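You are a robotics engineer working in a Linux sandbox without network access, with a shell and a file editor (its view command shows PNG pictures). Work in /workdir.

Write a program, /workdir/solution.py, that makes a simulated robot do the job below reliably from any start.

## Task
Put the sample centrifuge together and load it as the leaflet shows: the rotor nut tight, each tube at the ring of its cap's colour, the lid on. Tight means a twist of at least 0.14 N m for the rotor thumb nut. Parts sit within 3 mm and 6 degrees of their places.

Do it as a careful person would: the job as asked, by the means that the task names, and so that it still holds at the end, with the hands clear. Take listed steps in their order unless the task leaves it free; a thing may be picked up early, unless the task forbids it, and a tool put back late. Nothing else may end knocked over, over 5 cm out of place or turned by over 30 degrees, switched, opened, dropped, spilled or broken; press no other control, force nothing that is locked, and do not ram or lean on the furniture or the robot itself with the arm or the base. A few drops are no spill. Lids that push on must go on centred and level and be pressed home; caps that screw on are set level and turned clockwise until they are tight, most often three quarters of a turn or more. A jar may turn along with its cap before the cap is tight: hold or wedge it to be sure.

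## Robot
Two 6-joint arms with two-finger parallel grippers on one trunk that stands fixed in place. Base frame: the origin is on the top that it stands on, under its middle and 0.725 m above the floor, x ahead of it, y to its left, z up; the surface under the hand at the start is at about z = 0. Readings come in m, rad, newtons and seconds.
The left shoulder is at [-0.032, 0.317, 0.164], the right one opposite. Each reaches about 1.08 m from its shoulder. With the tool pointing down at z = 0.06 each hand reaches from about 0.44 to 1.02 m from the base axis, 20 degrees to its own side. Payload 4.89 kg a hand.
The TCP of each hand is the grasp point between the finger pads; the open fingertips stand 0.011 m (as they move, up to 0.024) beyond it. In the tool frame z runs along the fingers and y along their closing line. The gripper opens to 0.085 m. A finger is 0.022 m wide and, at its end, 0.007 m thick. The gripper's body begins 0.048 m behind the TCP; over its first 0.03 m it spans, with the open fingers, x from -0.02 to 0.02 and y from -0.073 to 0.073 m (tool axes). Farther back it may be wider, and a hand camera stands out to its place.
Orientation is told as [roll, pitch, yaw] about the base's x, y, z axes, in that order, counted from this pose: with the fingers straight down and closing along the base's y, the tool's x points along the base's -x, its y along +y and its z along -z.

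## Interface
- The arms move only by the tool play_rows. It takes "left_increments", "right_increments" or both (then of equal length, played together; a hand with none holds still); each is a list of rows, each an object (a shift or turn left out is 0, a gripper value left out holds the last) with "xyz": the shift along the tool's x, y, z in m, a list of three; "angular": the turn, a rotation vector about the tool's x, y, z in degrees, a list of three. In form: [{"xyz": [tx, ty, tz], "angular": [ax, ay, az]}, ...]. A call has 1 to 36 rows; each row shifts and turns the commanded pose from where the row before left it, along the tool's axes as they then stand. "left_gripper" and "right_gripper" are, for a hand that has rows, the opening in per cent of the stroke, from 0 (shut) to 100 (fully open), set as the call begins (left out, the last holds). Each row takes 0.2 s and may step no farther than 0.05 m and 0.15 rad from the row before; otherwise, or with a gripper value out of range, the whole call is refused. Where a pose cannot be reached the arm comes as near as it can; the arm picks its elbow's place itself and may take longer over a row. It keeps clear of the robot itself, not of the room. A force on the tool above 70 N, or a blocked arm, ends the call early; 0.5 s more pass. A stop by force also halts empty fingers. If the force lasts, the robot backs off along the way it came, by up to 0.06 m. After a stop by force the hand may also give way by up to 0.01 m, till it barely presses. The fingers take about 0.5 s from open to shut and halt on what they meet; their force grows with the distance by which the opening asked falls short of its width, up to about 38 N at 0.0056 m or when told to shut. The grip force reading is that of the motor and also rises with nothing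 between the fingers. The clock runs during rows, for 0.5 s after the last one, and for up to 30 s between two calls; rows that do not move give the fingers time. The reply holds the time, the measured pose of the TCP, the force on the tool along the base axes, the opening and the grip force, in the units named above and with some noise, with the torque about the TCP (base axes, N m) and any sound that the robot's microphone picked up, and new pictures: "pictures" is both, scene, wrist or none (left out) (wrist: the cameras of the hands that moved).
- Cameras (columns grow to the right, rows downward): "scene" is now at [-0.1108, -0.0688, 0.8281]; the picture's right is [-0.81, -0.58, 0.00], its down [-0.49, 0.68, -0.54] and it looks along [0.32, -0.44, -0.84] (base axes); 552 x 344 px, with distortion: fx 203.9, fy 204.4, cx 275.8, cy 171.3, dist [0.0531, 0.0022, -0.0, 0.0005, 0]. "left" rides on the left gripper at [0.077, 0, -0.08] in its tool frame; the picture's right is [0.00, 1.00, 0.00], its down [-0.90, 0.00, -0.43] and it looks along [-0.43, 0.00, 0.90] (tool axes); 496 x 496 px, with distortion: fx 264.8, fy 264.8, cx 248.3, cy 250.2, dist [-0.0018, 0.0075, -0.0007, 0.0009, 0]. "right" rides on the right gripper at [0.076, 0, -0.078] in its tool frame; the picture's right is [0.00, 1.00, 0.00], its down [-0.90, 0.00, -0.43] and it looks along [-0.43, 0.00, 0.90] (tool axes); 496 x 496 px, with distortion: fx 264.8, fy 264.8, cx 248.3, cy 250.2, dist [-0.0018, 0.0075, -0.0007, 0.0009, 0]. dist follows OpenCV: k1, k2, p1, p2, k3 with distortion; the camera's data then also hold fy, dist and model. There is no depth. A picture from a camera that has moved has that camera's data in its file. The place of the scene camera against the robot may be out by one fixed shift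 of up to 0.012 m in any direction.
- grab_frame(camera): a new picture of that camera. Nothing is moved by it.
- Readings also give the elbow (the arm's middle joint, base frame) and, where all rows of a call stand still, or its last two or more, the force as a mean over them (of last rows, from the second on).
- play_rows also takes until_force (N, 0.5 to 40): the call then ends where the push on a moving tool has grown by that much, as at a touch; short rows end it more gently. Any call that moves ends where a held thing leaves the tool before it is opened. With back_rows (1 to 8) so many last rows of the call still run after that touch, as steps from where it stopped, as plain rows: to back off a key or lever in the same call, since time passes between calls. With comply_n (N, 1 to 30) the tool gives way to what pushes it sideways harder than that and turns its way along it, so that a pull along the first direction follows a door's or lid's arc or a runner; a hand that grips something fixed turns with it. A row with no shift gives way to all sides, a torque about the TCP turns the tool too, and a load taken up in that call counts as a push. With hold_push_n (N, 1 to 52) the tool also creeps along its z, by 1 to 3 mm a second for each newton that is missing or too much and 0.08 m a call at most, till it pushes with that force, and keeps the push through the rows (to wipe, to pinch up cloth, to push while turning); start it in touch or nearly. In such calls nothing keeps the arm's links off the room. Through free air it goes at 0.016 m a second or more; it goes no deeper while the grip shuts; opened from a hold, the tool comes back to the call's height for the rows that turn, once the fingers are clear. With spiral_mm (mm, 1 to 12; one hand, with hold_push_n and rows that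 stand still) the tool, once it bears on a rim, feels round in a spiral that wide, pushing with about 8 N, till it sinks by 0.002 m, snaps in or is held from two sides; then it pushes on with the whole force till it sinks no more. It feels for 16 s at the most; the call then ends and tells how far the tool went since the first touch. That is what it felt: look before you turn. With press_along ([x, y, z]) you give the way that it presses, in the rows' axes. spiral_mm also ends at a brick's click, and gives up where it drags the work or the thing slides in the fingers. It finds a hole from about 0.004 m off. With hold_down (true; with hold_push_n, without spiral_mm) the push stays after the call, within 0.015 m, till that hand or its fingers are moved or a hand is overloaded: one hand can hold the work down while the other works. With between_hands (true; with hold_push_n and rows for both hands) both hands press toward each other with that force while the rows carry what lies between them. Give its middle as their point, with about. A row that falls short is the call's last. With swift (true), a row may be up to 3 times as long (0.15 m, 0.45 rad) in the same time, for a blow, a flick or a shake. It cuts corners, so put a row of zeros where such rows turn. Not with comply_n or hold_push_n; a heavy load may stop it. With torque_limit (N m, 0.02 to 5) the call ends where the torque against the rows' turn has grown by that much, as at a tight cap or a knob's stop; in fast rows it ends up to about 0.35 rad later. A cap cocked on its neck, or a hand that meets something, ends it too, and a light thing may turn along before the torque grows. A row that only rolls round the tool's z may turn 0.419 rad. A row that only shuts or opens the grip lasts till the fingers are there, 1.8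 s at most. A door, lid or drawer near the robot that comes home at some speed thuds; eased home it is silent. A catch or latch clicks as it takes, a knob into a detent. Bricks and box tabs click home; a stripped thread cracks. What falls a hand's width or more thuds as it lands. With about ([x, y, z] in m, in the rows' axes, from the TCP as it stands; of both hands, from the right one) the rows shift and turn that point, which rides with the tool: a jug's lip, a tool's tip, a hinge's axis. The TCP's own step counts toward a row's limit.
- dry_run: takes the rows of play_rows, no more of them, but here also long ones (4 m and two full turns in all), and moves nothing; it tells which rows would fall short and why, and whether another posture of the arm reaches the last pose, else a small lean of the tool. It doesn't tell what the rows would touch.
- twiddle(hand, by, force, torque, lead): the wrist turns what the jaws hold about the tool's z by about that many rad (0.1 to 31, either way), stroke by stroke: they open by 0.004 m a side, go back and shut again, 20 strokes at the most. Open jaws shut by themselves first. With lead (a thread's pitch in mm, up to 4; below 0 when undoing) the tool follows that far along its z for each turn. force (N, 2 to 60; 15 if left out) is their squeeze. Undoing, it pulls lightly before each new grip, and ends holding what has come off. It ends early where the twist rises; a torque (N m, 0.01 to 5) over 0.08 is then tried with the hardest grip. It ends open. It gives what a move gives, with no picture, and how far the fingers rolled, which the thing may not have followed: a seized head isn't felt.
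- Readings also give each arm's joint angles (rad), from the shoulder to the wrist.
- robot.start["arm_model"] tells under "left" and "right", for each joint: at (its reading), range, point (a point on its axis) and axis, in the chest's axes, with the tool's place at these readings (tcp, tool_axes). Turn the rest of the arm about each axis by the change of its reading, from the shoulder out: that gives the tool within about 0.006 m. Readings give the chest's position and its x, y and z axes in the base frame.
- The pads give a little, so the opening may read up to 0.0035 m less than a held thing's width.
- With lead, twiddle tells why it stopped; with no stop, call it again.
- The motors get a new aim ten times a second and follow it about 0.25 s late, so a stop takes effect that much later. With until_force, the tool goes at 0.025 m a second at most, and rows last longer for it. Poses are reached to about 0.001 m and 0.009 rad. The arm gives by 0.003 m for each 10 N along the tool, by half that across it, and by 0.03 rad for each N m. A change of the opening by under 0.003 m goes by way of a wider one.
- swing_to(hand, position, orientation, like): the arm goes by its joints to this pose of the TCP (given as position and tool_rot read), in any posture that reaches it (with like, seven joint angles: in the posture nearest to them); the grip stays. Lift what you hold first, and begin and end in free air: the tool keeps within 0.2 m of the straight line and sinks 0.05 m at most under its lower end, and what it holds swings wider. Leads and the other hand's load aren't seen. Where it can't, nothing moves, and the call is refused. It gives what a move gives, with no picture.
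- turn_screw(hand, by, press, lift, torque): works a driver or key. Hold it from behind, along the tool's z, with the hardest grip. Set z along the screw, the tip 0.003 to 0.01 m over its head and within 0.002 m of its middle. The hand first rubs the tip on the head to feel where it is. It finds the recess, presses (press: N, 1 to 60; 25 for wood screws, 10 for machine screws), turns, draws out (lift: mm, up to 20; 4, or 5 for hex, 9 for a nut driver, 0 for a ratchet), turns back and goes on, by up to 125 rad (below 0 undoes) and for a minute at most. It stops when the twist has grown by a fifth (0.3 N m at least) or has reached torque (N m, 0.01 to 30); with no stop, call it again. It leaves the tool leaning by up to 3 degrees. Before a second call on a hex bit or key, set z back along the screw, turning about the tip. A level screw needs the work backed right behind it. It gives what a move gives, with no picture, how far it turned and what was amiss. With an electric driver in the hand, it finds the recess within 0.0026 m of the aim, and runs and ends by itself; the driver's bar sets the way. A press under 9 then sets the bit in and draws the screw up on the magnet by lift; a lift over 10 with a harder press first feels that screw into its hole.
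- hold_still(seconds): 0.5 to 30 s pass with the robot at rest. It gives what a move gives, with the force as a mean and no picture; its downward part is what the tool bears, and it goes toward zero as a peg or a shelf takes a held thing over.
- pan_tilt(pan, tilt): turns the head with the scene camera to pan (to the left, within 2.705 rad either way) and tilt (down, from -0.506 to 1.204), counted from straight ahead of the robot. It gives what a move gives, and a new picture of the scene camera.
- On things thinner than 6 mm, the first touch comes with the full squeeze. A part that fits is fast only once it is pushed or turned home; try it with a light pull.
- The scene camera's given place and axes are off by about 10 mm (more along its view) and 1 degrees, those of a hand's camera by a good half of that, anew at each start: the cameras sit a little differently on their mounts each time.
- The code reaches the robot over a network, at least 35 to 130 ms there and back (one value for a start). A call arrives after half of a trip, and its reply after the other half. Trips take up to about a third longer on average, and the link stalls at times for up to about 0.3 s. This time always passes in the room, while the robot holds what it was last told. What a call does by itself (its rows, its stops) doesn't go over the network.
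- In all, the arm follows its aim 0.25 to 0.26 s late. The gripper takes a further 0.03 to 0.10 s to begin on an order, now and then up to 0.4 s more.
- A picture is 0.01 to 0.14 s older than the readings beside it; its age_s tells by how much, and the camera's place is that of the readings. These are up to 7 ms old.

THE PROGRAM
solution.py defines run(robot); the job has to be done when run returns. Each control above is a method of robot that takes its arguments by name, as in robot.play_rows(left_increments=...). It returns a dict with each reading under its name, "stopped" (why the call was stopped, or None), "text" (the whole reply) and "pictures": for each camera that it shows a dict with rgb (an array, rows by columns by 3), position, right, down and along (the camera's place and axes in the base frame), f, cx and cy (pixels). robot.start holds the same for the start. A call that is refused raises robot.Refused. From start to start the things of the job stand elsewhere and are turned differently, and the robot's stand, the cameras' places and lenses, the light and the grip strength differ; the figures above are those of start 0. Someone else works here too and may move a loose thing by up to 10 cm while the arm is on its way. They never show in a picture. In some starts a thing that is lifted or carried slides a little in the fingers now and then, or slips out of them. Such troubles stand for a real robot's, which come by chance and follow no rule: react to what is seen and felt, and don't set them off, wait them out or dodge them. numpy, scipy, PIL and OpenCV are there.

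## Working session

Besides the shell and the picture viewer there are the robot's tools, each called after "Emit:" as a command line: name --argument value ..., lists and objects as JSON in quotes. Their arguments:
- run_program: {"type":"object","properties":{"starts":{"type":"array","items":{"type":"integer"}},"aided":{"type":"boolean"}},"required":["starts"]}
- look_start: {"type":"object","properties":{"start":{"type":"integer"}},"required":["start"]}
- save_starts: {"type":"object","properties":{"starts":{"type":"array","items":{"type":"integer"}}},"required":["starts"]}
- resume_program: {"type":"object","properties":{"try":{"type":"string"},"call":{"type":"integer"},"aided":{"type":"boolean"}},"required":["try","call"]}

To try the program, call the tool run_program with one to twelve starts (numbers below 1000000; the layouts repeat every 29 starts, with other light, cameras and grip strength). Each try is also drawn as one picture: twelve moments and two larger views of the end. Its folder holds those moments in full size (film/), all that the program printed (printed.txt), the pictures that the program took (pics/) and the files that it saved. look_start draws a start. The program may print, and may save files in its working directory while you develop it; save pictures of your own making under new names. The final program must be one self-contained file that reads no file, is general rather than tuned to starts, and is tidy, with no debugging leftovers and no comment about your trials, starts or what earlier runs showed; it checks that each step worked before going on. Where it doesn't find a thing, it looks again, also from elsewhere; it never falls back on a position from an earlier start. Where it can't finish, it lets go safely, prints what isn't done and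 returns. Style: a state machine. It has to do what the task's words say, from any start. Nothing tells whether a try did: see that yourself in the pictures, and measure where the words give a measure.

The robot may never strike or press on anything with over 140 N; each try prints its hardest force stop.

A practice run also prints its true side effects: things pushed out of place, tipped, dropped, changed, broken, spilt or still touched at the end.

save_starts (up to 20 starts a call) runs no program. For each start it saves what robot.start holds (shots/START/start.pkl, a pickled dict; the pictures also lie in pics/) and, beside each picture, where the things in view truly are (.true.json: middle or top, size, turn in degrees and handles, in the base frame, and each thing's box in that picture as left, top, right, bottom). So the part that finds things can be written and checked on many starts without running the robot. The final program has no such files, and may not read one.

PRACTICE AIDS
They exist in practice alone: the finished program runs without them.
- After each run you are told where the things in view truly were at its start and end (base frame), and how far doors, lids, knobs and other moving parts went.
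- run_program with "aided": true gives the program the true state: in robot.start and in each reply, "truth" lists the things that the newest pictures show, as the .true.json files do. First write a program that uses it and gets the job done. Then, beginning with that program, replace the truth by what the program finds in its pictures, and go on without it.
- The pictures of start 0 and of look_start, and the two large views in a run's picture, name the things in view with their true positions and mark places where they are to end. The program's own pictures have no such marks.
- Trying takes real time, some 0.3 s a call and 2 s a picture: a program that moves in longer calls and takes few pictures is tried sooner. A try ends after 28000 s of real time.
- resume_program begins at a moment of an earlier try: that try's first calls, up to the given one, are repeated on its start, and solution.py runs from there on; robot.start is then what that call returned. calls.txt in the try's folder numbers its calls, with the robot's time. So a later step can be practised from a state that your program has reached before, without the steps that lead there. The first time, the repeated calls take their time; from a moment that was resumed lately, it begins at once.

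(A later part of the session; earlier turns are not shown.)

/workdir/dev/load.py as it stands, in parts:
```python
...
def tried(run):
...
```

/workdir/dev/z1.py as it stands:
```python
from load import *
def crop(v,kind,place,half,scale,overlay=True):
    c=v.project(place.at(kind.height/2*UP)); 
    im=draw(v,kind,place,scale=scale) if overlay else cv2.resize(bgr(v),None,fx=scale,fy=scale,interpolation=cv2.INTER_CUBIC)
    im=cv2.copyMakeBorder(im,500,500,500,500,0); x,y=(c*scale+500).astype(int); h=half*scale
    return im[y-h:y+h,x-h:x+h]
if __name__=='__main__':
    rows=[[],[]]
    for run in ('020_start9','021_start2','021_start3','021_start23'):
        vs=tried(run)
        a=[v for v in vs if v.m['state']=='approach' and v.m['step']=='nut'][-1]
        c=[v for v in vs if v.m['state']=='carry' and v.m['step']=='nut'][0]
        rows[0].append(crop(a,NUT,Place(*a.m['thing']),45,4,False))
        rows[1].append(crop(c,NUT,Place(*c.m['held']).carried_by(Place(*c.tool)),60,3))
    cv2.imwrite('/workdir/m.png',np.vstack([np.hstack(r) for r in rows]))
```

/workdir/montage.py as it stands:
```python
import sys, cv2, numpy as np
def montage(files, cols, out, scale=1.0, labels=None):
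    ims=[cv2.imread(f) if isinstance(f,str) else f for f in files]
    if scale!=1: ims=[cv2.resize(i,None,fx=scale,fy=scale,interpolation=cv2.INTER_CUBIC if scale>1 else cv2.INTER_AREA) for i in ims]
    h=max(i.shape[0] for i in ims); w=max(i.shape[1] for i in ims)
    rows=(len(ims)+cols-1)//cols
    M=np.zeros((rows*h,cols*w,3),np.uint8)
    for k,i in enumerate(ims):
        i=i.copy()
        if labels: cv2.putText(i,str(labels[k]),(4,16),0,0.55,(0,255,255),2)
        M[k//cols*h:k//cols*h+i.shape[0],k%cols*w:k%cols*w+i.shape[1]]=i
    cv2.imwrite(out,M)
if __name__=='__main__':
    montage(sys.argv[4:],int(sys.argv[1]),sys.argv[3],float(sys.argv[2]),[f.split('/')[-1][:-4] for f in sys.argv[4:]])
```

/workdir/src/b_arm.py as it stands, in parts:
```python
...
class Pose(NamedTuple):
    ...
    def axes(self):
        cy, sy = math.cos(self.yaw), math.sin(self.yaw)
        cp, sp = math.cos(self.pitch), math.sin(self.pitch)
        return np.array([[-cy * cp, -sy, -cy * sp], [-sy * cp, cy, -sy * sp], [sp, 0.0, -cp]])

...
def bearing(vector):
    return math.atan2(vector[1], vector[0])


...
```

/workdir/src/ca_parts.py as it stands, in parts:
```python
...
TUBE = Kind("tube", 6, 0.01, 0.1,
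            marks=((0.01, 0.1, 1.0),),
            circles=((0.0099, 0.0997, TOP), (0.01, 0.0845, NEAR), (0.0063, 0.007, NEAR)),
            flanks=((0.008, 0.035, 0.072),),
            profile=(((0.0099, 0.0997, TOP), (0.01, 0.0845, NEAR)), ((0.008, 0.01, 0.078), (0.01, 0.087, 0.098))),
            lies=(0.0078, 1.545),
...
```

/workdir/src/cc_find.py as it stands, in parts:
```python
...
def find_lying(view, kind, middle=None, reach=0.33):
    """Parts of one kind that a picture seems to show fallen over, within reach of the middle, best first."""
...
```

Emit:
resume_program --try "023_start37" --call 56 --aided true

```text
start 37: the program ran to its end; ended at 459 s after 89 calls; force stops 0; side effects: none; picture: runs/024_start37/film.png
truly, at the start (base frame, m): rotor middle [0.184, 0.225, 0.013], turned -29.0 degrees; clamp washer middle [0.332, 0.412, 0.005], turned -90.0 degrees; steel bucket middle [0.185, -0.319, 0.032], turned -114.0 degrees; red capped tube middle [0.373, -0.258, 0.056], turned -86.0 degrees; steel bucket middle [0.192, 0.074, 0.032], turned -54.0 degrees; blue capped tube middle [0.364, -0.135, 0.056], turned -86.0 degrees; steel bucket middle [0.452, -0.168, 0.032], turned 150.0 degrees; yellow capped tube middle [0.367, -0.176, 0.056], turned -86.0 degrees; steel bucket middle [0.117, -0.057, 0.032], turned 44.0 degrees; red capped tube middle [0.379, -0.34, 0.056], turned -86.0 degrees; steel bucket middle [0.464, -0.226, 0.032], turned 160.0 degrees; blue capped tube middle [0.37, -0.217, 0.056], turned -86.0 degrees; steel bucket middle [0.415, -0.404, 0.032], turned 78.0 degrees; yellow capped tube middle [0.376, -0.299, 0.056], turned -86.0 degrees; dome lid middle [0.535, 0.262, 0.05], turned -90.0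 degrees; rotor thumb nut middle [0.349, 0.226, 0.008], turned -136.0 degrees
truly, at the end (base frame, m): rotor middle [0.33, 0.01, 0.116], turned -91.0 degrees; clamp washer middle [0.332, 0.412, 0.005], turned -90.0 degrees; steel bucket middle [0.185, -0.319, 0.032], turned -114.0 degrees; red capped tube middle [0.174, 0.188, 0.009], turned 29.0 degrees; steel bucket middle [0.284, 0.011, 0.09], turned 107.0 degrees; blue capped tube middle [0.364, -0.135, 0.056], turned -86.0 degrees; steel bucket middle [0.452, -0.168, 0.032], turned 150.0 degrees; yellow capped tube middle [0.367, -0.176, 0.056], turned -86.0 degrees; steel bucket middle [0.117, -0.057, 0.032], turned 44.0 degrees; red capped tube middle [0.284, 0.011, 0.112], turned 168.0 degrees; steel bucket middle [0.377, 0.01, 0.09], turned -154.0 degrees; blue capped tube middle [0.37, -0.217, 0.056], turned -86.0 degrees; steel bucket middle [0.415, -0.404, 0.032], turned 78.0 degrees; yellow capped tube middle [0.376, -0.299, 0.056], turned -86.0 degrees; dome lid middle [0.535, 0.262, 0.05], turned -90.0 degrees; rotor thumb nut middle [0.349, 0.226, 0.008], turned -136.0 degrees
dropped tube [0.16 0.02 0.  ]
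grip: practice drop
#72 heard: thud
dropped tube [0.18 0.18 0.  ]
grip: practice drop
set_down: no way was found to put the tube down
set_down: no way was found to put the tube down
set_down: no way was found to put the tube down
set_down: no way was found to put the tube down
set_down: no way was found to put the tube down
set_down: no way was found to put the tube down
set_down: no way was found to put the tube down
set_down: no way was found to put the tube down
set_down: no way was found to put the tube down
set_down: no way was found to put the tube down
set_down: no way was found to put the tube down
set_down: no way was found to put the tube down
Not done: tube 2
calls 89 time 458.6 pics 15 cpu 52
```

```bash
cd /workdir; cut -c1-250 runs/024_start37/log.txt | grep -v '^    #' | head -90; cat dev/t12.out | cut -c1-260
```

```text
LOCATE [bucket 1] #0 t=0 cpu=2
  wall -0.5350581886596505 base [ 0.33    0.0099 -0.001 ] 1.552085586069983 [('washer', '', 0.332, 0.412, 2.43), ('nut', '', 0.349, 0.226, 4.45), ('bucket', '', 0.192, 0.074, 4.61), ('bucket', '', 0.118, -0.057, 2.52), ('bucket', '', 0.452, -0.167, 1
APPROACH [bucket 1] #0 t=0 cpu=2
  fit bucket [0.1916 0.0743 0.    ] d [-0.1 -0.1  0. ] yaw 0.000 match 0.82 shown 1.00
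  fit bucket [0.1887 0.0734 0.    ] d [-0.1 -0.   0. ] yaw 0.000 match 0.26 shown 1.00
  fit bucket [0.1893 0.0704 0.    ] d [ 0.5 -0.   0. ] yaw 0.000 match 0.43 shown 1.00
  fit bucket [0.1947 0.0754 0.    ] d [-0. -0.  0.] yaw 0.000 match 0.40 shown 1.00
  fit bucket [0.1919 0.0706 0.    ] d [ 0.1 -0.9  0. ] yaw 0.000 match 0.33 shown 1.00
  fit bucket [0.1916 0.0743 0.    ] d [0.1 0.1 0. ] yaw 0.000 match 0.82 shown 1.00
  fit bucket [0.1879 0.0732 0.    ] d [-0.7 -0.1  0. ] yaw 0.000 match 0.27 shown 1.00
  fit bucket [0.1893 0.0704 0.    ] d [-0.3  0.2  0. ] yaw 0.000 match 0.42 shown 1.00
  fit bucket [0.1946 0.0753 0.    ] d [0.  0.1 0. ] yaw 0.000 match 0.40 shown 1.00
  fit bucket [0.1934 0.0706 0.    ] d [-0.1 -0.6  0. ] yaw 0.000 match 0.36 shown 1.00
GRIP [bucket 1] #2 t=218 cpu=3
CARRY [bucket 1] #5 t=226 cpu=3
  in_hand bucket d [-0.4  0.1  0.3] turn [-0.003 -0.007 -0.   ] match 0.97
FIT [bucket 1] #7 t=233 cpu=4
CHECK [bucket 1] #14 t=247 cpu=4
  fit bucket [0.2834 0.0106 0.0575] d [0.1 0.4 0. ] yaw 0.000 match 1.00 shown 1.00
CHOOSE [bucket 2] #15 t=249 cpu=4
  plan 1.36 right [ 0.4629 -0.2254]  -0.79 0.0 True
APPROACH [bucket 2] #15 t=249 cpu=6
  fit bucket [ 0.4642 -0.2258  0.    ] d [ 0.2 -0.5  0. ] yaw 0.000 match 0.83 shown 1.00
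  fit bucket [ 0.4642 -0.2258  0.    ] d [-2.7  0.5  0. ] yaw 0.000 match 0.80 shown 1.00
  fit bucket [ 0.4619 -0.2242  0.    ] d [1.  0.1 0. ] yaw 0.000 match 0.32 shown 1.00
  fit bucket [ 0.4641 -0.2259  0.    ] d [0.2 2.5 0. ] yaw 0.000 match 0.83 shown 1.00
  fit bucket [ 0.4638 -0.222   0.    ] d [-0.1  0.4  0. ] yaw 0.000 match 0.23 shown 1.00
  fit bucket [ 0.4642 -0.2258  0.    ] d [ 0.4 -0.3  0. ] yaw 0.000 match 0.83 shown 1.00
  fit bucket [ 0.4642 -0.2258  0.    ] d [-2.6  0.7  0. ] yaw 0.000 match 0.83 shown 1.00
  fit bucket [ 0.4617 -0.224   0.    ] d [ 0.9 -0.5  0. ] yaw 0.000 match 0.34 shown 1.00
  fit bucket [ 0.4633 -0.2229  0.    ] d [-0.4 -0.4  0. ] yaw 0.000 match 0.18 shown 1.00
  fit bucket [ 0.46   -0.2268  0.    ] d [-0.7 -0.3  0. ] yaw 0.000 match 0.21 shown 1.00
GRIP [bucket 2] #18 t=260 cpu=7
CARRY [bucket 2] #21 t=268 cpu=7
  in_hand bucket d [-0.1 -0.1  0.8] turn [0.01  0.002 0.   ] match 0.82
FIT [bucket 2] #23 t=272 cpu=7
CHECK [bucket 2] #30 t=286 cpu=7
  fit bucket [0.3762 0.0094 0.0575] d [-0.5  0.6  0. ] yaw 0.000 match 0.86 shown 1.00
CHOOSE [tube 1] #31 t=287 cpu=8
  plan 0.38 right [ 0.3733 -0.2581] red 1.57 0.0 True
APPROACH [tube 1] #31 t=287 cpu=11
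  fit tube [ 0.3734 -0.2577  0.006 ] d [ 0.1 -0.5  0. ] yaw 0.000 match 0.68 shown 1.00
  fit tube [ 0.3735 -0.2577  0.006 ] d [0.1 2.4 0. ] yaw 0.000 match 0.67 shown 1.00
  fit tube [ 0.3738 -0.2577  0.006 ] d [-2.5 -0.5  0. ] yaw 0.000 match 0.59 shown 1.00
  fit tube [ 0.372  -0.2547  0.006 ] d [-0.3 -0.5  0. ] yaw 0.000 match 0.30 shown 1.00
  fit tube [ 0.3745 -0.2638  0.006 ] d [ 0.1 -0.7  0. ] yaw 0.000 match 0.45 shown 1.00
  fit tube [ 0.3734 -0.2577  0.006 ] d [ 0.1 -0.5  0. ] yaw 0.000 match 0.68 shown 1.00
  fit tube [ 0.3735 -0.2577  0.006 ] d [0.1 2.4 0. ] yaw 0.000 match 0.67 shown 1.00
  fit tube [ 0.3738 -0.2577  0.006 ] d [-2.5 -0.5  0. ] yaw 0.000 match 0.59 shown 1.00
  fit tube [ 0.372  -0.2547  0.006 ] d [-0.3 -0.5  0. ] yaw 0.000 match 0.30 shown 1.00
  fit tube [ 0.3745 -0.2638  0.006 ] d [ 0.1 -0.7  0. ] yaw 0.000 match 0.45 shown 1.00
GRIP [tube 1] #33 t=295 cpu=12
  DROPPED at Pose(p=array([0.16, 0.02, 0.15]), yaw=2.198644581471159, pitch=np.float64(-0.35))
  TROUBLE practice drop
RECOVER [tube 1] #39 t=313 cpu=14
SEARCH [tube 1] #41 t=316 cpu=14
  cands [(0.3789, -0.3394, np.False_, 1.24), (0.1707, 0.0052, -0.95, np.float64(1.43))]
CHOOSE [tube 1] #46 t=337 cpu=30
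  plan 0.61 right [ 0.3789 -0.3394] red -1.31 0.0 True
APPROACH [tube 1] #46 t=337 cpu=31
  fit tube [ 0.3792 -0.3394  0.006 ] d [ 0.3 -0.   0. ] yaw 0.000 match 0.66 shown 1.00
  fit tube [ 0.3792 -0.3409  0.006 ] d [0.2 1.5 0. ] yaw 0.000 match 0.30 shown 1.00
  fit tube [ 0.3783 -0.3372  0.006 ] d [ 0.4 -0.9  0. ] yaw 0.000 match 0.34 shown 1.00
  fit tube [ 0.3761 -0.3397  0.006 ] d [ 0.2 -0.3  0. ] yaw 0.000 match 0.20 shown 1.00
  fit tube [ 0.3805 -0.34    0.006 ] d [-1.4  0.3  0. ] yaw 0.000 match 0.31 shown 1.00
  fit tube [ 0.3792 -0.3394  0.006 ] d [ 0.3 -0.   0. ] yaw 0.000 match 0.66 shown 1.00
  fit tube [ 0.3792 -0.3409  0.006 ] d [0.2 1.5 0. ] yaw 0.000 match 0.30 shown 1.00
  fit tube [ 0.3783 -0.3372  0.006 ] d [ 0.4 -0.9  0. ] yaw 0.000 match 0.34 shown 1.00
  fit tube [ 0.3761 -0.3397  0.006 ] d [ 0.2 -0.3  0. ] yaw 0.000 match 0.20 shown 1.00
  fit tube [ 0.3805 -0.34    0.006 ] d [-1.4  0.3  0. ] yaw 0.000 match 0.31 shown 1.00
GRIP [tube 1] #48 t=350 cpu=32
CARRY [tube 1] #51 t=358 cpu=32
  in_hand tube d [-0.2 -0.1  0. ] turn [-0.004 -0.006 -0.   ] match 0.63
FIT [tube 1] #55 t=372 cpu=34
CHECK [tube 1] #62 t=388 cpu=34
  fit tube [0.2836 0.011  0.062 ] d [0.5 0.3 0. ] yaw 0.000 match 0.69 shown 1.00
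CHOOSE [tube 2] #63 t=389 cpu=35
  plan 14.68 left [0.1707 0.0052] red -0.95 0.0 False
APPROACH [tube 2] #63 t=389 cpu=35
  fit tube [0.1418 0.0464 0.0076] d [-1.   1.6 -0. ] yaw -0.916 match 0.60 shown 1.00
  fit tube [0.1467 0.0496 0.0076] d [-1.9  1.1 -0.1] yaw -0.916 match 0.57 shown 1.00
  fit tube [0.1384 0.0437 0.0076] d [ 0.1  2.6 -0.1] yaw -0.916 match 0.55 shown 1.00
  fit tube [0.1317 0.0378 0.0076] d [-0.6  2.  -0.1] yaw -0.916 match 0.53 shown 1.00
  fit tube [0.1452 0.0472 0.0077] d [-0.1  0.6 -0. ] yaw -0.916 match 0.42 shown 1.00
  fit tube [0.2636 0.0019 0.0078] d [ 0.9 -0.6 -0. ] yaw 1.833 match 0.33 shown 1.00
  fit tube [0.2758 0.0055 0.0078] d [-1.3 -0.1  0. ] yaw 1.833 match 0.42 shown 1.00
  fit tube [0.2697 0.0038 0.0078] d [1.1 0.4 0. ] yaw 1.833 match 0.33 shown 1.00
  fit tube [0.2639 0.0073 0.0079] d [ 0.6 -0.5 -0. ] yaw 1.833 match 0.32 shown 1.00
  fit tube [0.2832 0.009  0.0078] d [-0.2  0.2  0. ] yaw 1.833 match 0.35 shown 1.00
  fit tube [0.2617 0.108  0.0079] d [-0.1  0.8 -0. ] yaw -1.571 match 0.57 shown 0.77
0 (0.33, -0.54) ro:r0.35(6.1) wa:l-0.17(9.5)>0.34,-0.38 nu:r(0.1) bu:r(1.4) bu:r(1.3) bu:r(2.3) bu:r(1.2) bu:r(1.3) bu:r0.17(3.8) tu:r(1.0) tu:r(0.1) tu:r(1.8) tu:r(0.1) tu:r(0.1) tu:r(0.2) li:r(0.0) 29s
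1 (0.331, -0.44) ro:r0.17(3.6) wa:r0.68(11.2)>0.10,-0.69 nu:r(0.0) bu:r0.17(4.1) bu:r(1.3) bu:r(1.5) bu:r(1.3) bu:r0.44(9.3)>0.12,-0.63 bu:r0.52(9.7)>0.48,-0.49 tu:r0.17(2.9) tu:r(0.1) tu:r(0.3) tu:r(0.1) tu:r(1.5) tu:r(0.2) li:r(0.0) 42s
3 (0.23, 0.01) ro:r(1.9) wa:l0.6(10.5)>0.07,0.12 nu:l0.6(10.7)>0.36,-0.16 bu:l(1.4) bu:r(1.3) bu:r(2.6) bu:l(2.9) bu:r0.26(5.4) bu:r-0.26(16.1) tu:l(0.5) tu:r(0.2) tu:r(0.1) tu:l(0.0) tu:l(0.2) tu:l(0.3) li:l(0.0) 45s
4 (0.33, -0.44) ro:r0.35(6.0) wa:r(0.1) nu:r(0.1) bu:r0.17(4.1) bu:r(1.3) bu:r(1.5) bu:r(1.2) bu:r0.17(3.3) bu:r0.35(4.9) tu:r0.17(2.9) tu:r(0.1) tu:r(0.3) tu:r(0.1) tu:r(1.6) tu:r(0.2) li:r(0.0) 31s
5 (0.28, 0.01) ro:l(1.5) wa:l(0.0) nu:l0.35(3.6) bu:r(1.4) bu:r(1.3) bu:l(1.6) bu:l(1.9) bu:l(2.1) bu:l(2.3) tu:l(0.6) tu:r(0.2) tu:r(0.1) tu:l(0.1) tu:l(0.2) tu:l(0.3) li:l(0.0) 42s
9 (0.33, -0.34) ro:r(1.7) wa:r(0.4) nu:r(0.0) bu:r(1.5) bu:r(1.2) bu:r(1.5) bu:r(1.4) bu:l0.17(5.4) bu:r-0.35(7.7) tu:r(0.3) tu:r(0.1) tu:r(0.2) tu:r(0.1) tu:r(0.2) tu:r(0.1) li:r(0.0) 36s
11 (0.33, -0.34) ro:r(1.7) wa:r(0.0) nu:r(0.1) bu:r(1.5) bu:r(1.3) bu:r(1.4) bu:r(1.5) bu:r0.17(4.5) bu:r0.35(4.9) tu:r(0.3) tu:r(0.1) tu:r(0.2) tu:r(0.3) tu:r(0.2) tu:r(0.3) li:r(0.0) 28s
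13 (0.33, np.float64(0.01)) ro:r(1.9) wa:l-0.35(5.8) nu:l0.17(1.8) bu:l(1.4) bu:r(1.3) bu:r(1.4) bu:r(1.4) bu:l(1.6) bu:l(2.4) tu:r(0.4) tu:r(0.7) tu:r(0.1) tu:l(0.2) tu:l(0.1) tu:r(0.0) li:l(0.0) 42s
17 (0.33, np.float64(0.01)) ro:l(1.4) wa:r(0.0) nu:l0.17(1.8) bu:r(1.4) bu:l(1.3) bu:r(1.4) bu:l(2.3) bu:l0.17(3.5) bu:FAIL tu:r(0.4) tu:r(0.4) tu:r(0.1) tu:l(0.1) tu:l(0.1) tu:l(0.3) li:l(0.0) 32s
19 (0.33, np.float64(0.02)) ro:l(1.7) wa:r(0.9) nu:l0.35(3.6) bu:r(1.4) bu:r(1.3) bu:l(1.6) bu:l(1.4) bu:l0.17(3.0) bu:l-0.35(8.8) tu:r(0.4) tu:r(0.6) tu:r(0.1) tu:l(0.1) tu:l(0.1) tu:l(0.3) li:l(0.0) 37s
20 (0.33, -0.54) ro:r(1.8) wa:r0.17(3.1) nu:r(0.0) bu:r(1.4) bu:r(1.3) bu:r(2.3) bu:r(1.5) bu:r0.17(3.1) bu:r-0.35(8.8) tu:r(1.0) tu:r(0.1) tu:r(1.8) tu:r(0.0) tu:r(0.1) tu:r(0.2) li:r(0.0) 15s
21 (0.33, -0.14) ro:r(1.4) wa:r(0.0) nu:l(0.0) bu:r(1.5) bu:r(1.2) bu:r(1.6) bu:r(2.4) bu:r0.17(3.6) bu:r-0.35(9.2) tu:r(0.4) tu:r(0.2) tu:r(0.2) tu:r(0.3) tu:r(0.2) tu:r(0.1) li:l(0.0) 27s
22 (0.33, -0.44) ro:r(1.7) wa:r0.68(18.8)>0.40,-0.27 nu:r(0.0) bu:r0.17(4.1) bu:r(1.3) bu:r(1.5) bu:r0.17(3.0) bu:r-0.17(4.1) bu:r0.35(5.0) tu:r0.17(2.9) tu:r(0.1) tu:r(0.3) tu:r(0.1) tu:r(1.6) tu:r(0.2) li:r(0.0) 25s
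23 (0.33, -0.54) ro:r(1.5) wa:r(0.0) nu:r(1.0) bu:r(1.4) bu:r(1.3) bu:r(2.3) bu:r(1.2) bu:r(1.3) bu:r0.35(5.0) tu:r(1.0) tu:r(0.1) tu:r(1.8) tu:r(0.0) tu:r(0.1) tu:r(0.2) li:r(0.0) 18s
```

```bash
cd /workdir; grep -v '^    #\|  fit ' runs/024_start37/log.txt | cut -c1-200 | sed -n '/CHOOSE \[tube 2/,$p' | head -24; cd dev; cat > t29.py <<'E'
from load import *
from z1 import crop
vs=tried(sys.argv[1]); print([(v.m['n'],v.m['state']) for v in vs])
rows=[[],[]]
for v in vs:
    L=[t for t in v.m['truth'] if 'tube' in t['name'] and t.get('tilt',0)>60]
    if L and v.m['state'] in('approach','search'):
        F=find_lying(v,TUBE,np.array(L[0]['centre']),.03); print(v.m['n'],L[0]['centre'],[(t.xy,round(bearing(t.place.axes[:,2]),3),round(t.score,2)) for t in F[:2]])
        if F and len(rows[0])<4: rows[0].append(crop(v,TUBE,F[0].place,60,3,False)); rows[1].append(crop(v,TUBE,F[0].place,60,3))
cv2.imwrite('/workdir/m.png',np.vstack([np.hstack(r) for r in rows]))
E
python3 t29.py 024_start37
```

```text
CHOOSE [tube 2] #63 t=389 cpu=35
  plan 14.68 left [0.1707 0.0052] red -0.95 0.0 False
APPROACH [tube 2] #63 t=389 cpu=35
GRIP [tube 2] #66 t=398 cpu=39
  DROPPED at Pose(p=array([0.18, 0.18, 0.15]), yaw=-0.862101876641025, pitch=np.float64(-0.35))
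  TROUBLE practice drop
RECOVER [tube 2] #72 t=414 cpu=39
SEARCH [tube 2] #74 t=417 cpu=39
  cands [(0.1727, 0.1891, -0.88, np.float64(0.9))]
CHOOSE [tube 2] #76 t=421 cpu=47
  plan 10.6 left [0.1727 0.1891] red -0.88 0.35 False
APPROACH [tube 2] #76 t=421 cpu=49
GRIP [tube 2] #78 t=433 cpu=51
SET_DOWN [tube 2] #81 t=443 cpu=51
  TROUBLE no way was found to put the tube down
RECOVER [tube 2] #81 t=443 cpu=51
SET_DOWN [tube 2] #82 t=445 cpu=51
  TROUBLE no way was found to put the tube down
RECOVER [tube 2] #82 t=445 cpu=51
SET_DOWN [tube 2] #82 t=445 cpu=51
  TROUBLE no way was found to put the tube down
RECOVER [tube 2] #82 t=445 cpu=51
SET_DOWN [tube 2] #82 t=445 cpu=51
  TROUBLE no way was found to put the tube down
[(2, 'approach'), (7, 'carry'), (15, 'check'), (18, 'approach'), (23, 'carry'), (31, 'check'), (33, 'approach'), (43, 'search'), (46, 'search'), (48, 'approach'), (55, 'carry'), (63, 'check'), (66, 'approach'), (76, 'search'), (78, 'approach')]
43 [0.171, 0.006, 0.009] [(array([0.171 , 0.0058]), -0.951, np.float64(1.24))]
46 [0.171, 0.006, 0.009] [(array([0.1709, 0.0048]), -0.934, np.float64(0.88))]
48 [0.171, 0.006, 0.009] []
66 [0.171, 0.006, 0.009] [(array([0.1709, 0.0057]), -0.944, np.float64(0.7))]
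76 [0.173, 0.189, 0.009] [(array([0.173 , 0.1893]), -0.887, np.float64(1.17))]
78 [0.173, 0.189, 0.009] [(array([0.1724, 0.1895]), -0.87, np.float64(0.8))]
```

View /workdir/m.png

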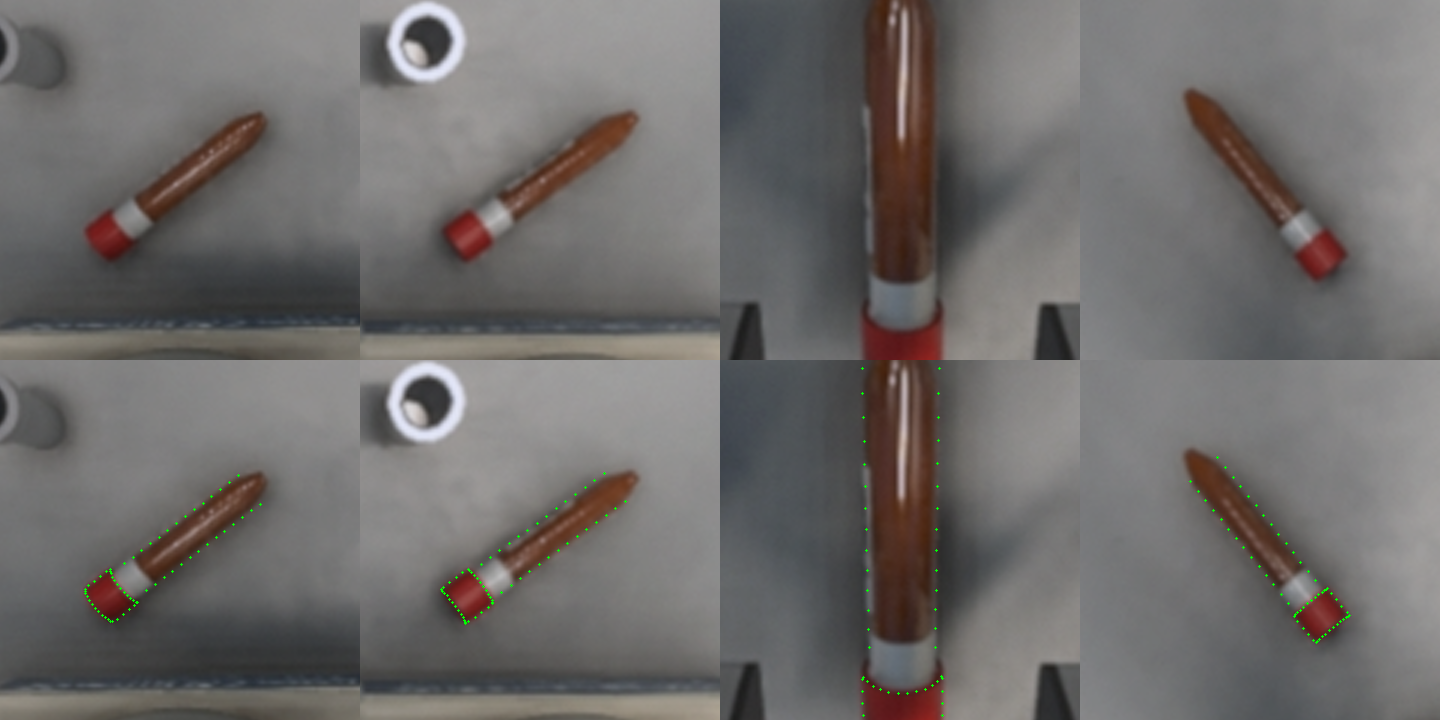

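```bash
cd /workdir; ls; wc -l src/*.py; cat mk.sh; cat src/a_head.py src/b_arm.py
```

```text
dev
m.png
m2.png
mk.sh
montage.py
pics
runs
shots
solution.py
src
start0
    26 src/a_head.py
   210 src/b_arm.py
   129 src/c_view.py
   136 src/ca_parts.py
   108 src/cb_fit.py
   315 src/cc_find.py
   362 src/d_room.py
   203 src/f_scout.py
   199 src/g_plan.py
   467 src/h_job.py
  2155 total
#!/bin/bash
cd /workdir; cat $(LC_ALL=C ls src/*.py) "$@" > solution.py
"""Assemble and load the sample centrifuge with two arms.

The leaflet's order is rotor, clamp washer, thumb nut, six buckets, six tubes, lid.
A state machine (class Job) takes each part through find, grip, carry, fit and check.
All places come from the hand cameras, whose mounts are calibrated on the rotor first.
Lengths are in metres, angles in radians.
"""
import functools
import heapq
import itertools
import math
from collections import Counter
from dataclasses import dataclass
from enum import Enum, auto
from typing import NamedTuple

import cv2
import numpy as np
from scipy.ndimage import maximum_filter
from scipy.optimize import least_squares, linear_sum_assignment
from scipy.spatial.transform import Rotation

HANDS = ("left", "right")
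UP = np.array([0.0, 0.0, 1.0])
NO_BALLS = np.empty((0, 4))


# ---------------------------------------------------------------- poses and arms

STROKE = 0.085
TIP = 0.0235                                    # fingertips beyond the TCP, when half shut or less
PAD = 0.011                                     # half the width of a finger
LENS = np.array([0.077, 0.0, -0.08])            # hand camera in the tool frame


class Pose(NamedTuple):
    """A tool pose with a level closing line; a positive pitch brings the camera on top."""
    p: np.ndarray
    yaw: float = 0.0
    pitch: float = 0.0

    @property
    def axes(self):
        cy, sy = math.cos(self.yaw), math.sin(self.yaw)
        cp, sp = math.cos(self.pitch), math.sin(self.pitch)
        return np.array([[-cy * cp, -sy, -cy * sp], [-sy * cp, cy, -sy * sp], [sp, 0.0, -cp]])

    @property
    def frame(self):
        return Place(self.p, self.axes)

    def shifted(self, by):
        return self._replace(p=self.p + by)

    def at_height(self, z):
        return self._replace(p=point(self.p, z))


class Place(NamedTuple):
    """Where a thing is: its origin (of a part, the middle of its underside), and its axes as columns."""
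    origin: np.ndarray
    axes: np.ndarray

    @classmethod
    def upright(cls, xy, z, yaw=0.0):
        return cls(point(xy, z), Rotation.from_rotvec(yaw * UP).as_matrix())

    @property
    def yaw(self):
        return bearing(self.axes[:, 0])

    def at(self, local):
        """Points of the part in the frame that the place is given in."""
        return np.asarray(local) @ self.axes.T + self.origin

    def within(self, frame):
        return Place((self.origin - frame.origin) @ frame.axes, frame.axes.T @ self.axes)

    def carried_by(self, frame):
        return Place(frame.at(self.origin), frame.axes @ self.axes)

    def changed(self, change, pivot=0.0):
        """Shifted along its own axes, and turned about them at the height of the pivot."""
        axes = self.axes @ Rotation.from_rotvec(change[3:]).as_matrix()
        return Place(self.at(change[:3] + pivot * UP) - pivot * axes[:, 2], axes)


def point(xy, z):
    return np.array([xy[0], xy[1], z], float)


def heading(angle):
    return np.array([math.cos(angle), math.sin(angle), 0.0])


def bearing(vector):
    return math.atan2(vector[1], vector[0])


def wrap(angle, period=2 * math.pi):
    return (angle + period / 2) % period - period / 2


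def apart(a, b):
    """Level distance between two points."""
    return math.hypot(a[0] - b[0], a[1] - b[1])


def ramp(value, low, high):
    """0 at low and 1 at high, with a straight line between."""
    return float(np.clip((value - low) / (high - low), 0, 1))


def chain(start, end, radius, count):
    """Balls (x, y, z, radius) strung along a line."""
    balls = np.empty((count, 4))
    balls[:, :3] = start + np.linspace(0, 1, count)[:, None] * np.subtract(end, start)
    balls[:, 3] = radius
    return balls


def ball_gap(a, b):
    """The smallest gap between two sets of balls."""
    distance = np.linalg.norm(a[:, None, :3] - b[None, :, :3], axis=2)
    return float((distance - a[:, None, 3] - b[None, :, 3]).min())


def hidden(eye, points, balls):
    """Which points lie behind one of the balls, as seen from the eye."""
    rays = points - eye
    length = np.linalg.norm(rays, axis=1, keepdims=True)
    centres = balls[:, :3] - eye
    ahead = (rays / length) @ centres.T
    along = np.clip(ahead, 0, length)
    return ((centres ** 2).sum(1) - 2 * along * ahead + along ** 2 < balls[:, 3] ** 2).any(axis=1)


def placed(balls, pose):
    """Balls given in the tool frame, in the base frame."""
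    return np.column_stack([balls[:, :3] @ pose.axes.T + pose.p, balls[:, 3]])


class Body(NamedTuple):
    """An arm in one pose, as balls."""
    shoulder: np.ndarray
    links: np.ndarray
    hand: np.ndarray
    fingers: np.ndarray
    roll: float
    aside: np.ndarray           # the way that the shoulder housing points

    @property
    def balls(self):
        return np.vstack(self[:4])


class Arm:
    """Inverse kinematics of one arm in its elbow-up posture. The two arms mirror each other."""
    SHOULDER_Z, UPPER, FORE, OFFSET, WRIST, TOOL = 0.164, 0.425, 0.392, 0.134, 0.1, 0.242
    HAND = np.array([[0, 0, -0.115, 0.042], [0, 0, -0.155, 0.042], [0, 0, -0.2, 0.042],
                     [0.082, 0, -0.097, 0.027], [0.055, 0, -0.12, 0.018], [-0.04, 0, -0.095, 0.021],
                     [0, 0, -0.07, 0.024], [0, 0.04, -0.068, 0.023], [0, -0.04, -0.068, 0.023]])

    def __init__(self, name, model):
        self.side = 1.0 if name == "right" else -1.0
        self.foot = point(model["point"][0], 0.0)
        self.column = chain(self.foot + 0.03 * UP, self.foot + 0.183 * UP, 0.062, 4)

    def azimuth(self, pose):
        """Bearing and distance of the wrist from the arm's own axis."""
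        wrist = pose.p - self.TOOL * pose.axes[:, 2] - self.foot
        return bearing(wrist), math.hypot(wrist[0], wrist[1])

    def body(self, pose, opening=STROKE):
        """The arm's balls in this pose, or None if the joints do not allow it."""
        axes = pose.axes
        along = axes[:, 2]
        wrist = pose.p - self.TOOL * along
        direction, radius = self.azimuth(pose)
        if radius < self.OFFSET + 0.015:
            return None
        ahead = heading(direction - self.side * math.asin(self.OFFSET / radius))
        aside = self.side * np.array([-ahead[1], ahead[0], 0.0])
        pitching = math.hypot(along @ ahead, along[2])
        if pitching < 0.35 or along[2] > 0.05:
            return None
        stub = (-along[2] * ahead + (along @ ahead) * UP) / pitching
        hub = self.foot + self.SHOULDER_Z * UP
        knuckle = wrist - self.WRIST * stub
        out, up = (knuckle - hub) @ ahead, knuckle[2] - self.SHOULDER_Z
        span = math.hypot(out, up)
        if not 0.159 < span < 0.795:
            return None
        fold = math.acos((self.UPPER ** 2 + span ** 2 - self.FORE ** 2) / (2 * self.UPPER * span))
        lean = math.atan2(out, up) - fold
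        roll = math.atan2(stub @ axes[:, 1], -stub @ axes[:, 0])
        if lean < -1.55 or abs(roll) > 2.9:
            return None
        elbow = hub + self.UPPER * (math.sin(lean) * ahead + math.cos(lean) * UP)
        shoulder = np.vstack([chain(hub + 0.04 * aside, hub + 0.158 * aside, 0.061, 4),
                              chain(hub + 0.138 * aside, elbow + 0.138 * aside, 0.052, 10)])
        links = np.vstack([chain(elbow + 0.02 * aside, elbow + 0.15 * aside, 0.07, 4),
                           chain(elbow + 0.007 * aside, knuckle - 0.127 * aside, 0.041, 10),
                           chain(knuckle - 0.147 * aside, knuckle, 0.042, 4),
                           chain(knuckle, wrist + 0.01 * stub, 0.043, 3),
                           chain(wrist, wrist - 0.025 * along, 0.043, 2)])
        half = opening / 2
        finger = np.array([[0, half + 0.003, TIP - 0.008, 0.01], [0, half + 0.005, 0, 0.012],
                           [0, half + 0.01, -0.02, 0.015], [0, half + 0.013, -0.042, 0.02]])
        fingers = np.vstack([finger, finger * [1, -1, 1, 1]])
        return Body(shoulder, links, placed(self.HAND, pose), placed(fingers, pose), roll, aside)

    def self_gap(self, body, load):
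        """Gap between the wrist, hand or load and this arm's own column and upper arm."""
        outer = np.vstack([body.links[-5:], body.hand, body.fingers, load])
        return ball_gap(outer, np.vstack([self.column, body.shoulder]))

    def sweep(self, start, end, step):
        """Poses from start to end that swing round the arm's axis instead of cutting across it."""
        ends = []
        for pose in (start, end):
            direction, radius = self.azimuth(pose)
            direction = wrap(direction)
            plane = direction - self.side * math.asin(min(1.0, self.OFFSET / radius))
            yaw = plane + wrap(pose.yaw - plane)
            ends.append(np.array([direction, radius, pose.p[2], yaw, pose.pitch]))
        change = np.abs(ends[1] - ends[0])
        length = math.hypot(change[0] * max(ends[0][1], ends[1][1]), *change[1:3])
        count = math.ceil(max((length + self.TOOL * (change[4] + change[3] * abs(end.pitch))) / step,
                              math.hypot(*change[3:]) / (3.2 * step), 1))
        poses = []
        for direction, radius, z, yaw, pitch in np.linspace(*ends, count + 1)[1:]:
            tool = self.TOOL * Pose(UP, yaw, pitch).axes[:, 2]
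            poses.append(Pose(point(self.foot + radius * heading(direction) + tool, z), yaw, pitch))
        return poses
```

```bash
cd /workdir; cat src/g_plan.py
```

```text
# ---------------------------------------------------------------- planning grips

YAWS = np.radians(np.arange(-180, 180, 15))
SLACK = 0.02            # how much wider than the part the fingers open
CARRY_Z = 0.19          # z of a carried part's underside over the centrifuge
STEEP = 1.22            # the largest pitch at which a hand can stand a part down


class Plan(NamedTuple):
    """How to take a part. One that is not direct has to be set down and taken anew."""
    cost: float
    hand: str
    thing: Thing
    pose: Pose
    direct: bool


def grip_pose(thing, yaw, pitch):
    """The tool pose with the pads round the part's grip and their corners clear of what is under it.

    A lying part that the hand could not stand up is taken by its middle.
    """
    kind = thing.kind
    across, _, along = Pose(UP, yaw, pitch).axes.T
    hold = kind.hold if -along @ thing.place.axes[:, 2] > math.cos(STEEP) else 0.45 * kind.height
    tip = thing.place.at(hold * UP) + kind.bite * along
    lean = abs(across[2])
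    too_low = max(0.0, max(thing.place.origin[2] + kind.floor, 0.0) + 0.002 - (tip[2] - PAD * lean))
    aside = min(0.007, too_low / lean) if lean > 0.1 else 0.0
    tip += math.copysign(aside, pitch) * across + (too_low - aside * lean) / along[2] * along
    return Pose(tip - TIP * along, yaw, pitch)


def fingertip_z(pose):
    """Height of the lowest corner of the fingers."""
    return pose.p[2] - TIP * math.cos(pose.pitch) - PAD * abs(math.sin(pose.pitch))


def backed_off(pose):
    """The pose from which the hand looks at a part before it comes straight down."""
    return pose.shifted(0.07 * UP)


def lifted(pose, kind):
    return pose.shifted((0.115 if kind is TUBE else 0.07) * UP)


def held_as(thing, pose):
    """The part's place in the frame of a tool that has shut on it."""
    place = thing.place
    if thing.kind is not ROTOR and not thing.lying:
        place = Place.upright(thing.xy, place.origin[2], pose.yaw)
    held = place.within(pose.frame)
    return held._replace(origin=held.origin - (0, held.at(thing.kind.hold * UP)[1], 0))


def upright_pitch(held):
    """The tool's pitch at which the held part is upright."""
    return math.atan2(held.axes[0, 2], -held.axes[2, 2])


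def put_pose(held, origin, yaw, lean=0.0):
    """The tool pose that has the held part at this point, upright or leaning."""
    pitch = upright_pitch(held)
    pose = Pose(origin, yaw, pitch - math.copysign(lean, pitch))
    return pose.shifted(-pose.axes @ held.origin)


def resting(kind, held):
    """How a held part can be set down: the z of its origin, and its lean."""
    return kind.lies if abs(upright_pitch(held)) > STEEP and kind.lies else (kind.stands, 0.0)


def seat_yaws(kind, held, seat):
    """Tool yaws for a seat, the best first: the slot on the tang, or the fingers along the circle of rings."""
    if kind is ROTOR:
        return seat.yaw - bearing(put_pose(held, UP, 0.0).axes @ held.axes[:, 0]) + np.array([0, math.pi])
    if kind in (BUCKET, TUBE):
        return seat.yaw + np.add.outer((0, math.pi), (0, -0.35, 0.35)).ravel()
    return YAWS


class Planner:
    """Chooses the hand and the poses for taking a part and for putting it down."""
    PITCHES = ((0.0,), (0.17, -0.17, 0.35, -0.35), (0.09, 0.26, -0.26, 0.44, -0.44, 0.52, -0.52),
               (0.6, -0.6, 0.68, -0.68, 0.76, -0.76, 0.85, 0.95))

    def __init__(self, scout):
        self.scout, self.rig, self.room = scout, scout.rig, scout.room
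        self.failures = []          # the grips (hand, pose) that did not work

    def strain(self, hand, pose, gap):
        """The cost of a pose that leaves this gap."""
        arm = self.rig.arms[hand]
        body = arm.body(pose)
        low = body.hand[body.hand[:, 2] - body.hand[:, 3] < 0.052]
        over_clutter = ramp(self.scout.clearance(low[:, :2]).min(initial=1.0), 0.025, 0.0)
        return (2 * ramp(gap, 0.03, 0.0) + 15 * ramp(gap, Rig.SAFE, 0.0) + 0.1 * abs(body.roll) + 4 * over_clutter
                + (5 if pose.pitch > 0 else 7) * abs(pose.pitch) + ramp(arm.azimuth(pose)[1], 0.65, 0.9))

    def doubt(self, hand, pose):
        """The cost of a grip for being like those that failed."""
        unlike = [math.hypot(wrap(pose.yaw - failed.yaw), 2 * (pose.pitch - failed.pitch))
                  for side, failed in self.failures if side == hand and apart(pose.p, failed.p) < 0.04]
        return sum(1 + 5 * ramp(each, 0.6, 0.0) + 15 * (each < 0.1) for each in unlike)

    def grips(self, hand, thing, pitches):
        """Feasible grip poses, each with its cost."""
        kind = thing.kind
        opening = kind.width + SLACK
        yaws = wrap(bearing(thing.place.axes[:, 2]) + np.array([0, math.pi])) if thing.lying else YAWS
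        for pitch, yaw in itertools.product(pitches, yaws):
            pose = grip_pose(thing, yaw, pitch)
            gap = self.rig.gap(hand, pose, opening, NO_BALLS, [thing], low=True)
            if gap > 0:
                load = balls_of(kind, held_as(thing, pose))
                gap = min(gap, self.rig.gap(hand, lifted(pose, kind), opening, load, [thing], low=True),
                          self.rig.gap(hand, pose.shifted(0.035 * UP), opening, NO_BALLS, [thing], low=True))
            if gap > 0 and self.rig.can_make_way(hand, [pose, lifted(pose, kind)], opening):
                cramped = self.rig.gap(hand, pose.shifted(CARRY_Z * UP), kind.width, NO_BALLS) < Rig.SAFE
                pads = pose.p + TIP * pose.axes[:, 2] + np.outer((1, -1), (opening / 2 + 0.004) * pose.axes[:, 1])
                cluttered = ramp(self.scout.clearance(pads).min(), 0.012, 0.0) if pads[0, 2] < 0.03 else 0.0
                yield (self.strain(hand, pose, gap) + (2 + 8 * thing.lying) * cluttered + 1.5 * cramped
                       + self.doubt(hand, pose)), pose

    def puts(self, hand, kind, held, origin, yaws, height, lean=0.0):
        """Feasible poses that put a held part at a point, coming down from this height, each with its cost."""
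        load = balls_of(kind, held)
        for yaw in yaws:
            pose = put_pose(held, origin, yaw, lean)
            seated = [self.room.base] if origin[2] > 0.03 else []
            gap = self.rig.gap(hand, pose, kind.width + SLACK, load, seated, low=True)
            if gap > 0:
                over = pose.shifted((height - origin[2]) * UP)
                gap = min(gap, self.rig.gap(hand, over, kind.width + SLACK, load, seated, low=True))
            if gap > 0:
                yield self.strain(hand, pose, gap), pose

    def fits(self, hand, kind, held, seat):
        """Feasible poses that put a held part on its seat, each with its cost."""
        if abs(upright_pitch(held)) < (STEEP if kind is TUBE else 0.5):
            for cost, pose in self.puts(hand, kind, held, seat.origin, seat_yaws(kind, held, seat), CARRY_Z):
                yield cost + (kind in (BUCKET, TUBE)) * 0.4 * abs(wrap(pose.yaw - seat.yaw)), pose

    def plans(self, thing, seat, pitches):
        """For each hand its cheapest grip that also serves at the seat, and its cheapest one with set-downs."""
        kind = thing.kind
        for hand in self.scout.hands:
            grips = sorted(self.grips(hand, thing, pitches), key=lambda grip: grip[0])
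            hopeless = set()
            for cost, pose in grips:
                held = held_as(thing, pose)
                pitch = round(upright_pitch(held), 2)
                if (abs(pitch) < 0.4 or kind is TUBE) and pitch not in hopeless:
                    fits = [each for each, _ in self.fits(hand, kind, held, seat)]
                    if fits:
                        yield Plan(cost + min(fits), hand, thing, pose, True)
                        break
                    if kind is not ROTOR:
                        hopeless.add(pitch)
            if grips and (thing.lying or kind is not TUBE):
                yield min((Plan(cost + (14 if resting(kind, held_as(thing, pose))[1] else 8 if kind is TUBE else 7),
                                hand, thing, pose, False) for cost, pose in grips), key=lambda plan: plan.cost)

    def best(self, things, seat):
        """The cheapest plan for one of these things, or None; the hand leans only as far as it has to."""
        plans = []
        for pitches, enough in zip(self.PITCHES, (4, 7, 10, 0)):
            plans += [plan for thing in things for plan in self.plans(thing, seat, pitches)]
            if any(plan.cost < enough for plan in plans):
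                break
        return min(plans, key=lambda plan: plan.cost, default=None)

    def bare_spots(self, near, seat, size):
        """Points of bare bench with this much room, the roomy ones on the way to the seat first."""
        spots = self.scout.cells * (1, 1, 0)
        spare = self.scout.clearance(spots) - size
        costs = (np.linalg.norm(spots - near, axis=1) + np.linalg.norm(spots - seat.origin, axis=1)
                 - 10 * np.minimum(spare, 0.04))
        return [spots[index] for index in np.argsort(costs) if spare[index] > 0.012]

    def set_downs(self, hand, kind, held, seat):
        """Poses that put a held part where it can be taken better: on bare bench, an upright tube in the rack."""
        room, (z, lean) = self.room, resting(kind, held)
        racked = kind is TUBE and not lean
        spots = (list(filter(room.vacant, room.holes[::-1])) if racked
                 else self.bare_spots(self.rig.pose(hand).p, seat, kind.radius))
        for spot in spots[:150]:
            puts = sorted(self.puts(hand, kind, held, point(spot, z), YAWS[::2], 0.08, lean), key=lambda put: put[0])
            for cost, pose in puts[:None if lean else 1]:
                thing = Thing(kind, held.carried_by(pose.frame), 1.0)
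                balls = balls_of(kind, thing.place)
                if racked or (cost < 5 + 7 * abs(pose.pitch) and room.thing_gap(balls) > 0.02
                              and (self.scout.clearance(balls) - balls[:, 3]).min() > 0.008
                              and any(plan.cost < (12.5 if lean else 4)
                                      for plan in self.plans(thing, seat, (-0.35,) if lean else (0.0,)))):
                    yield pose
```

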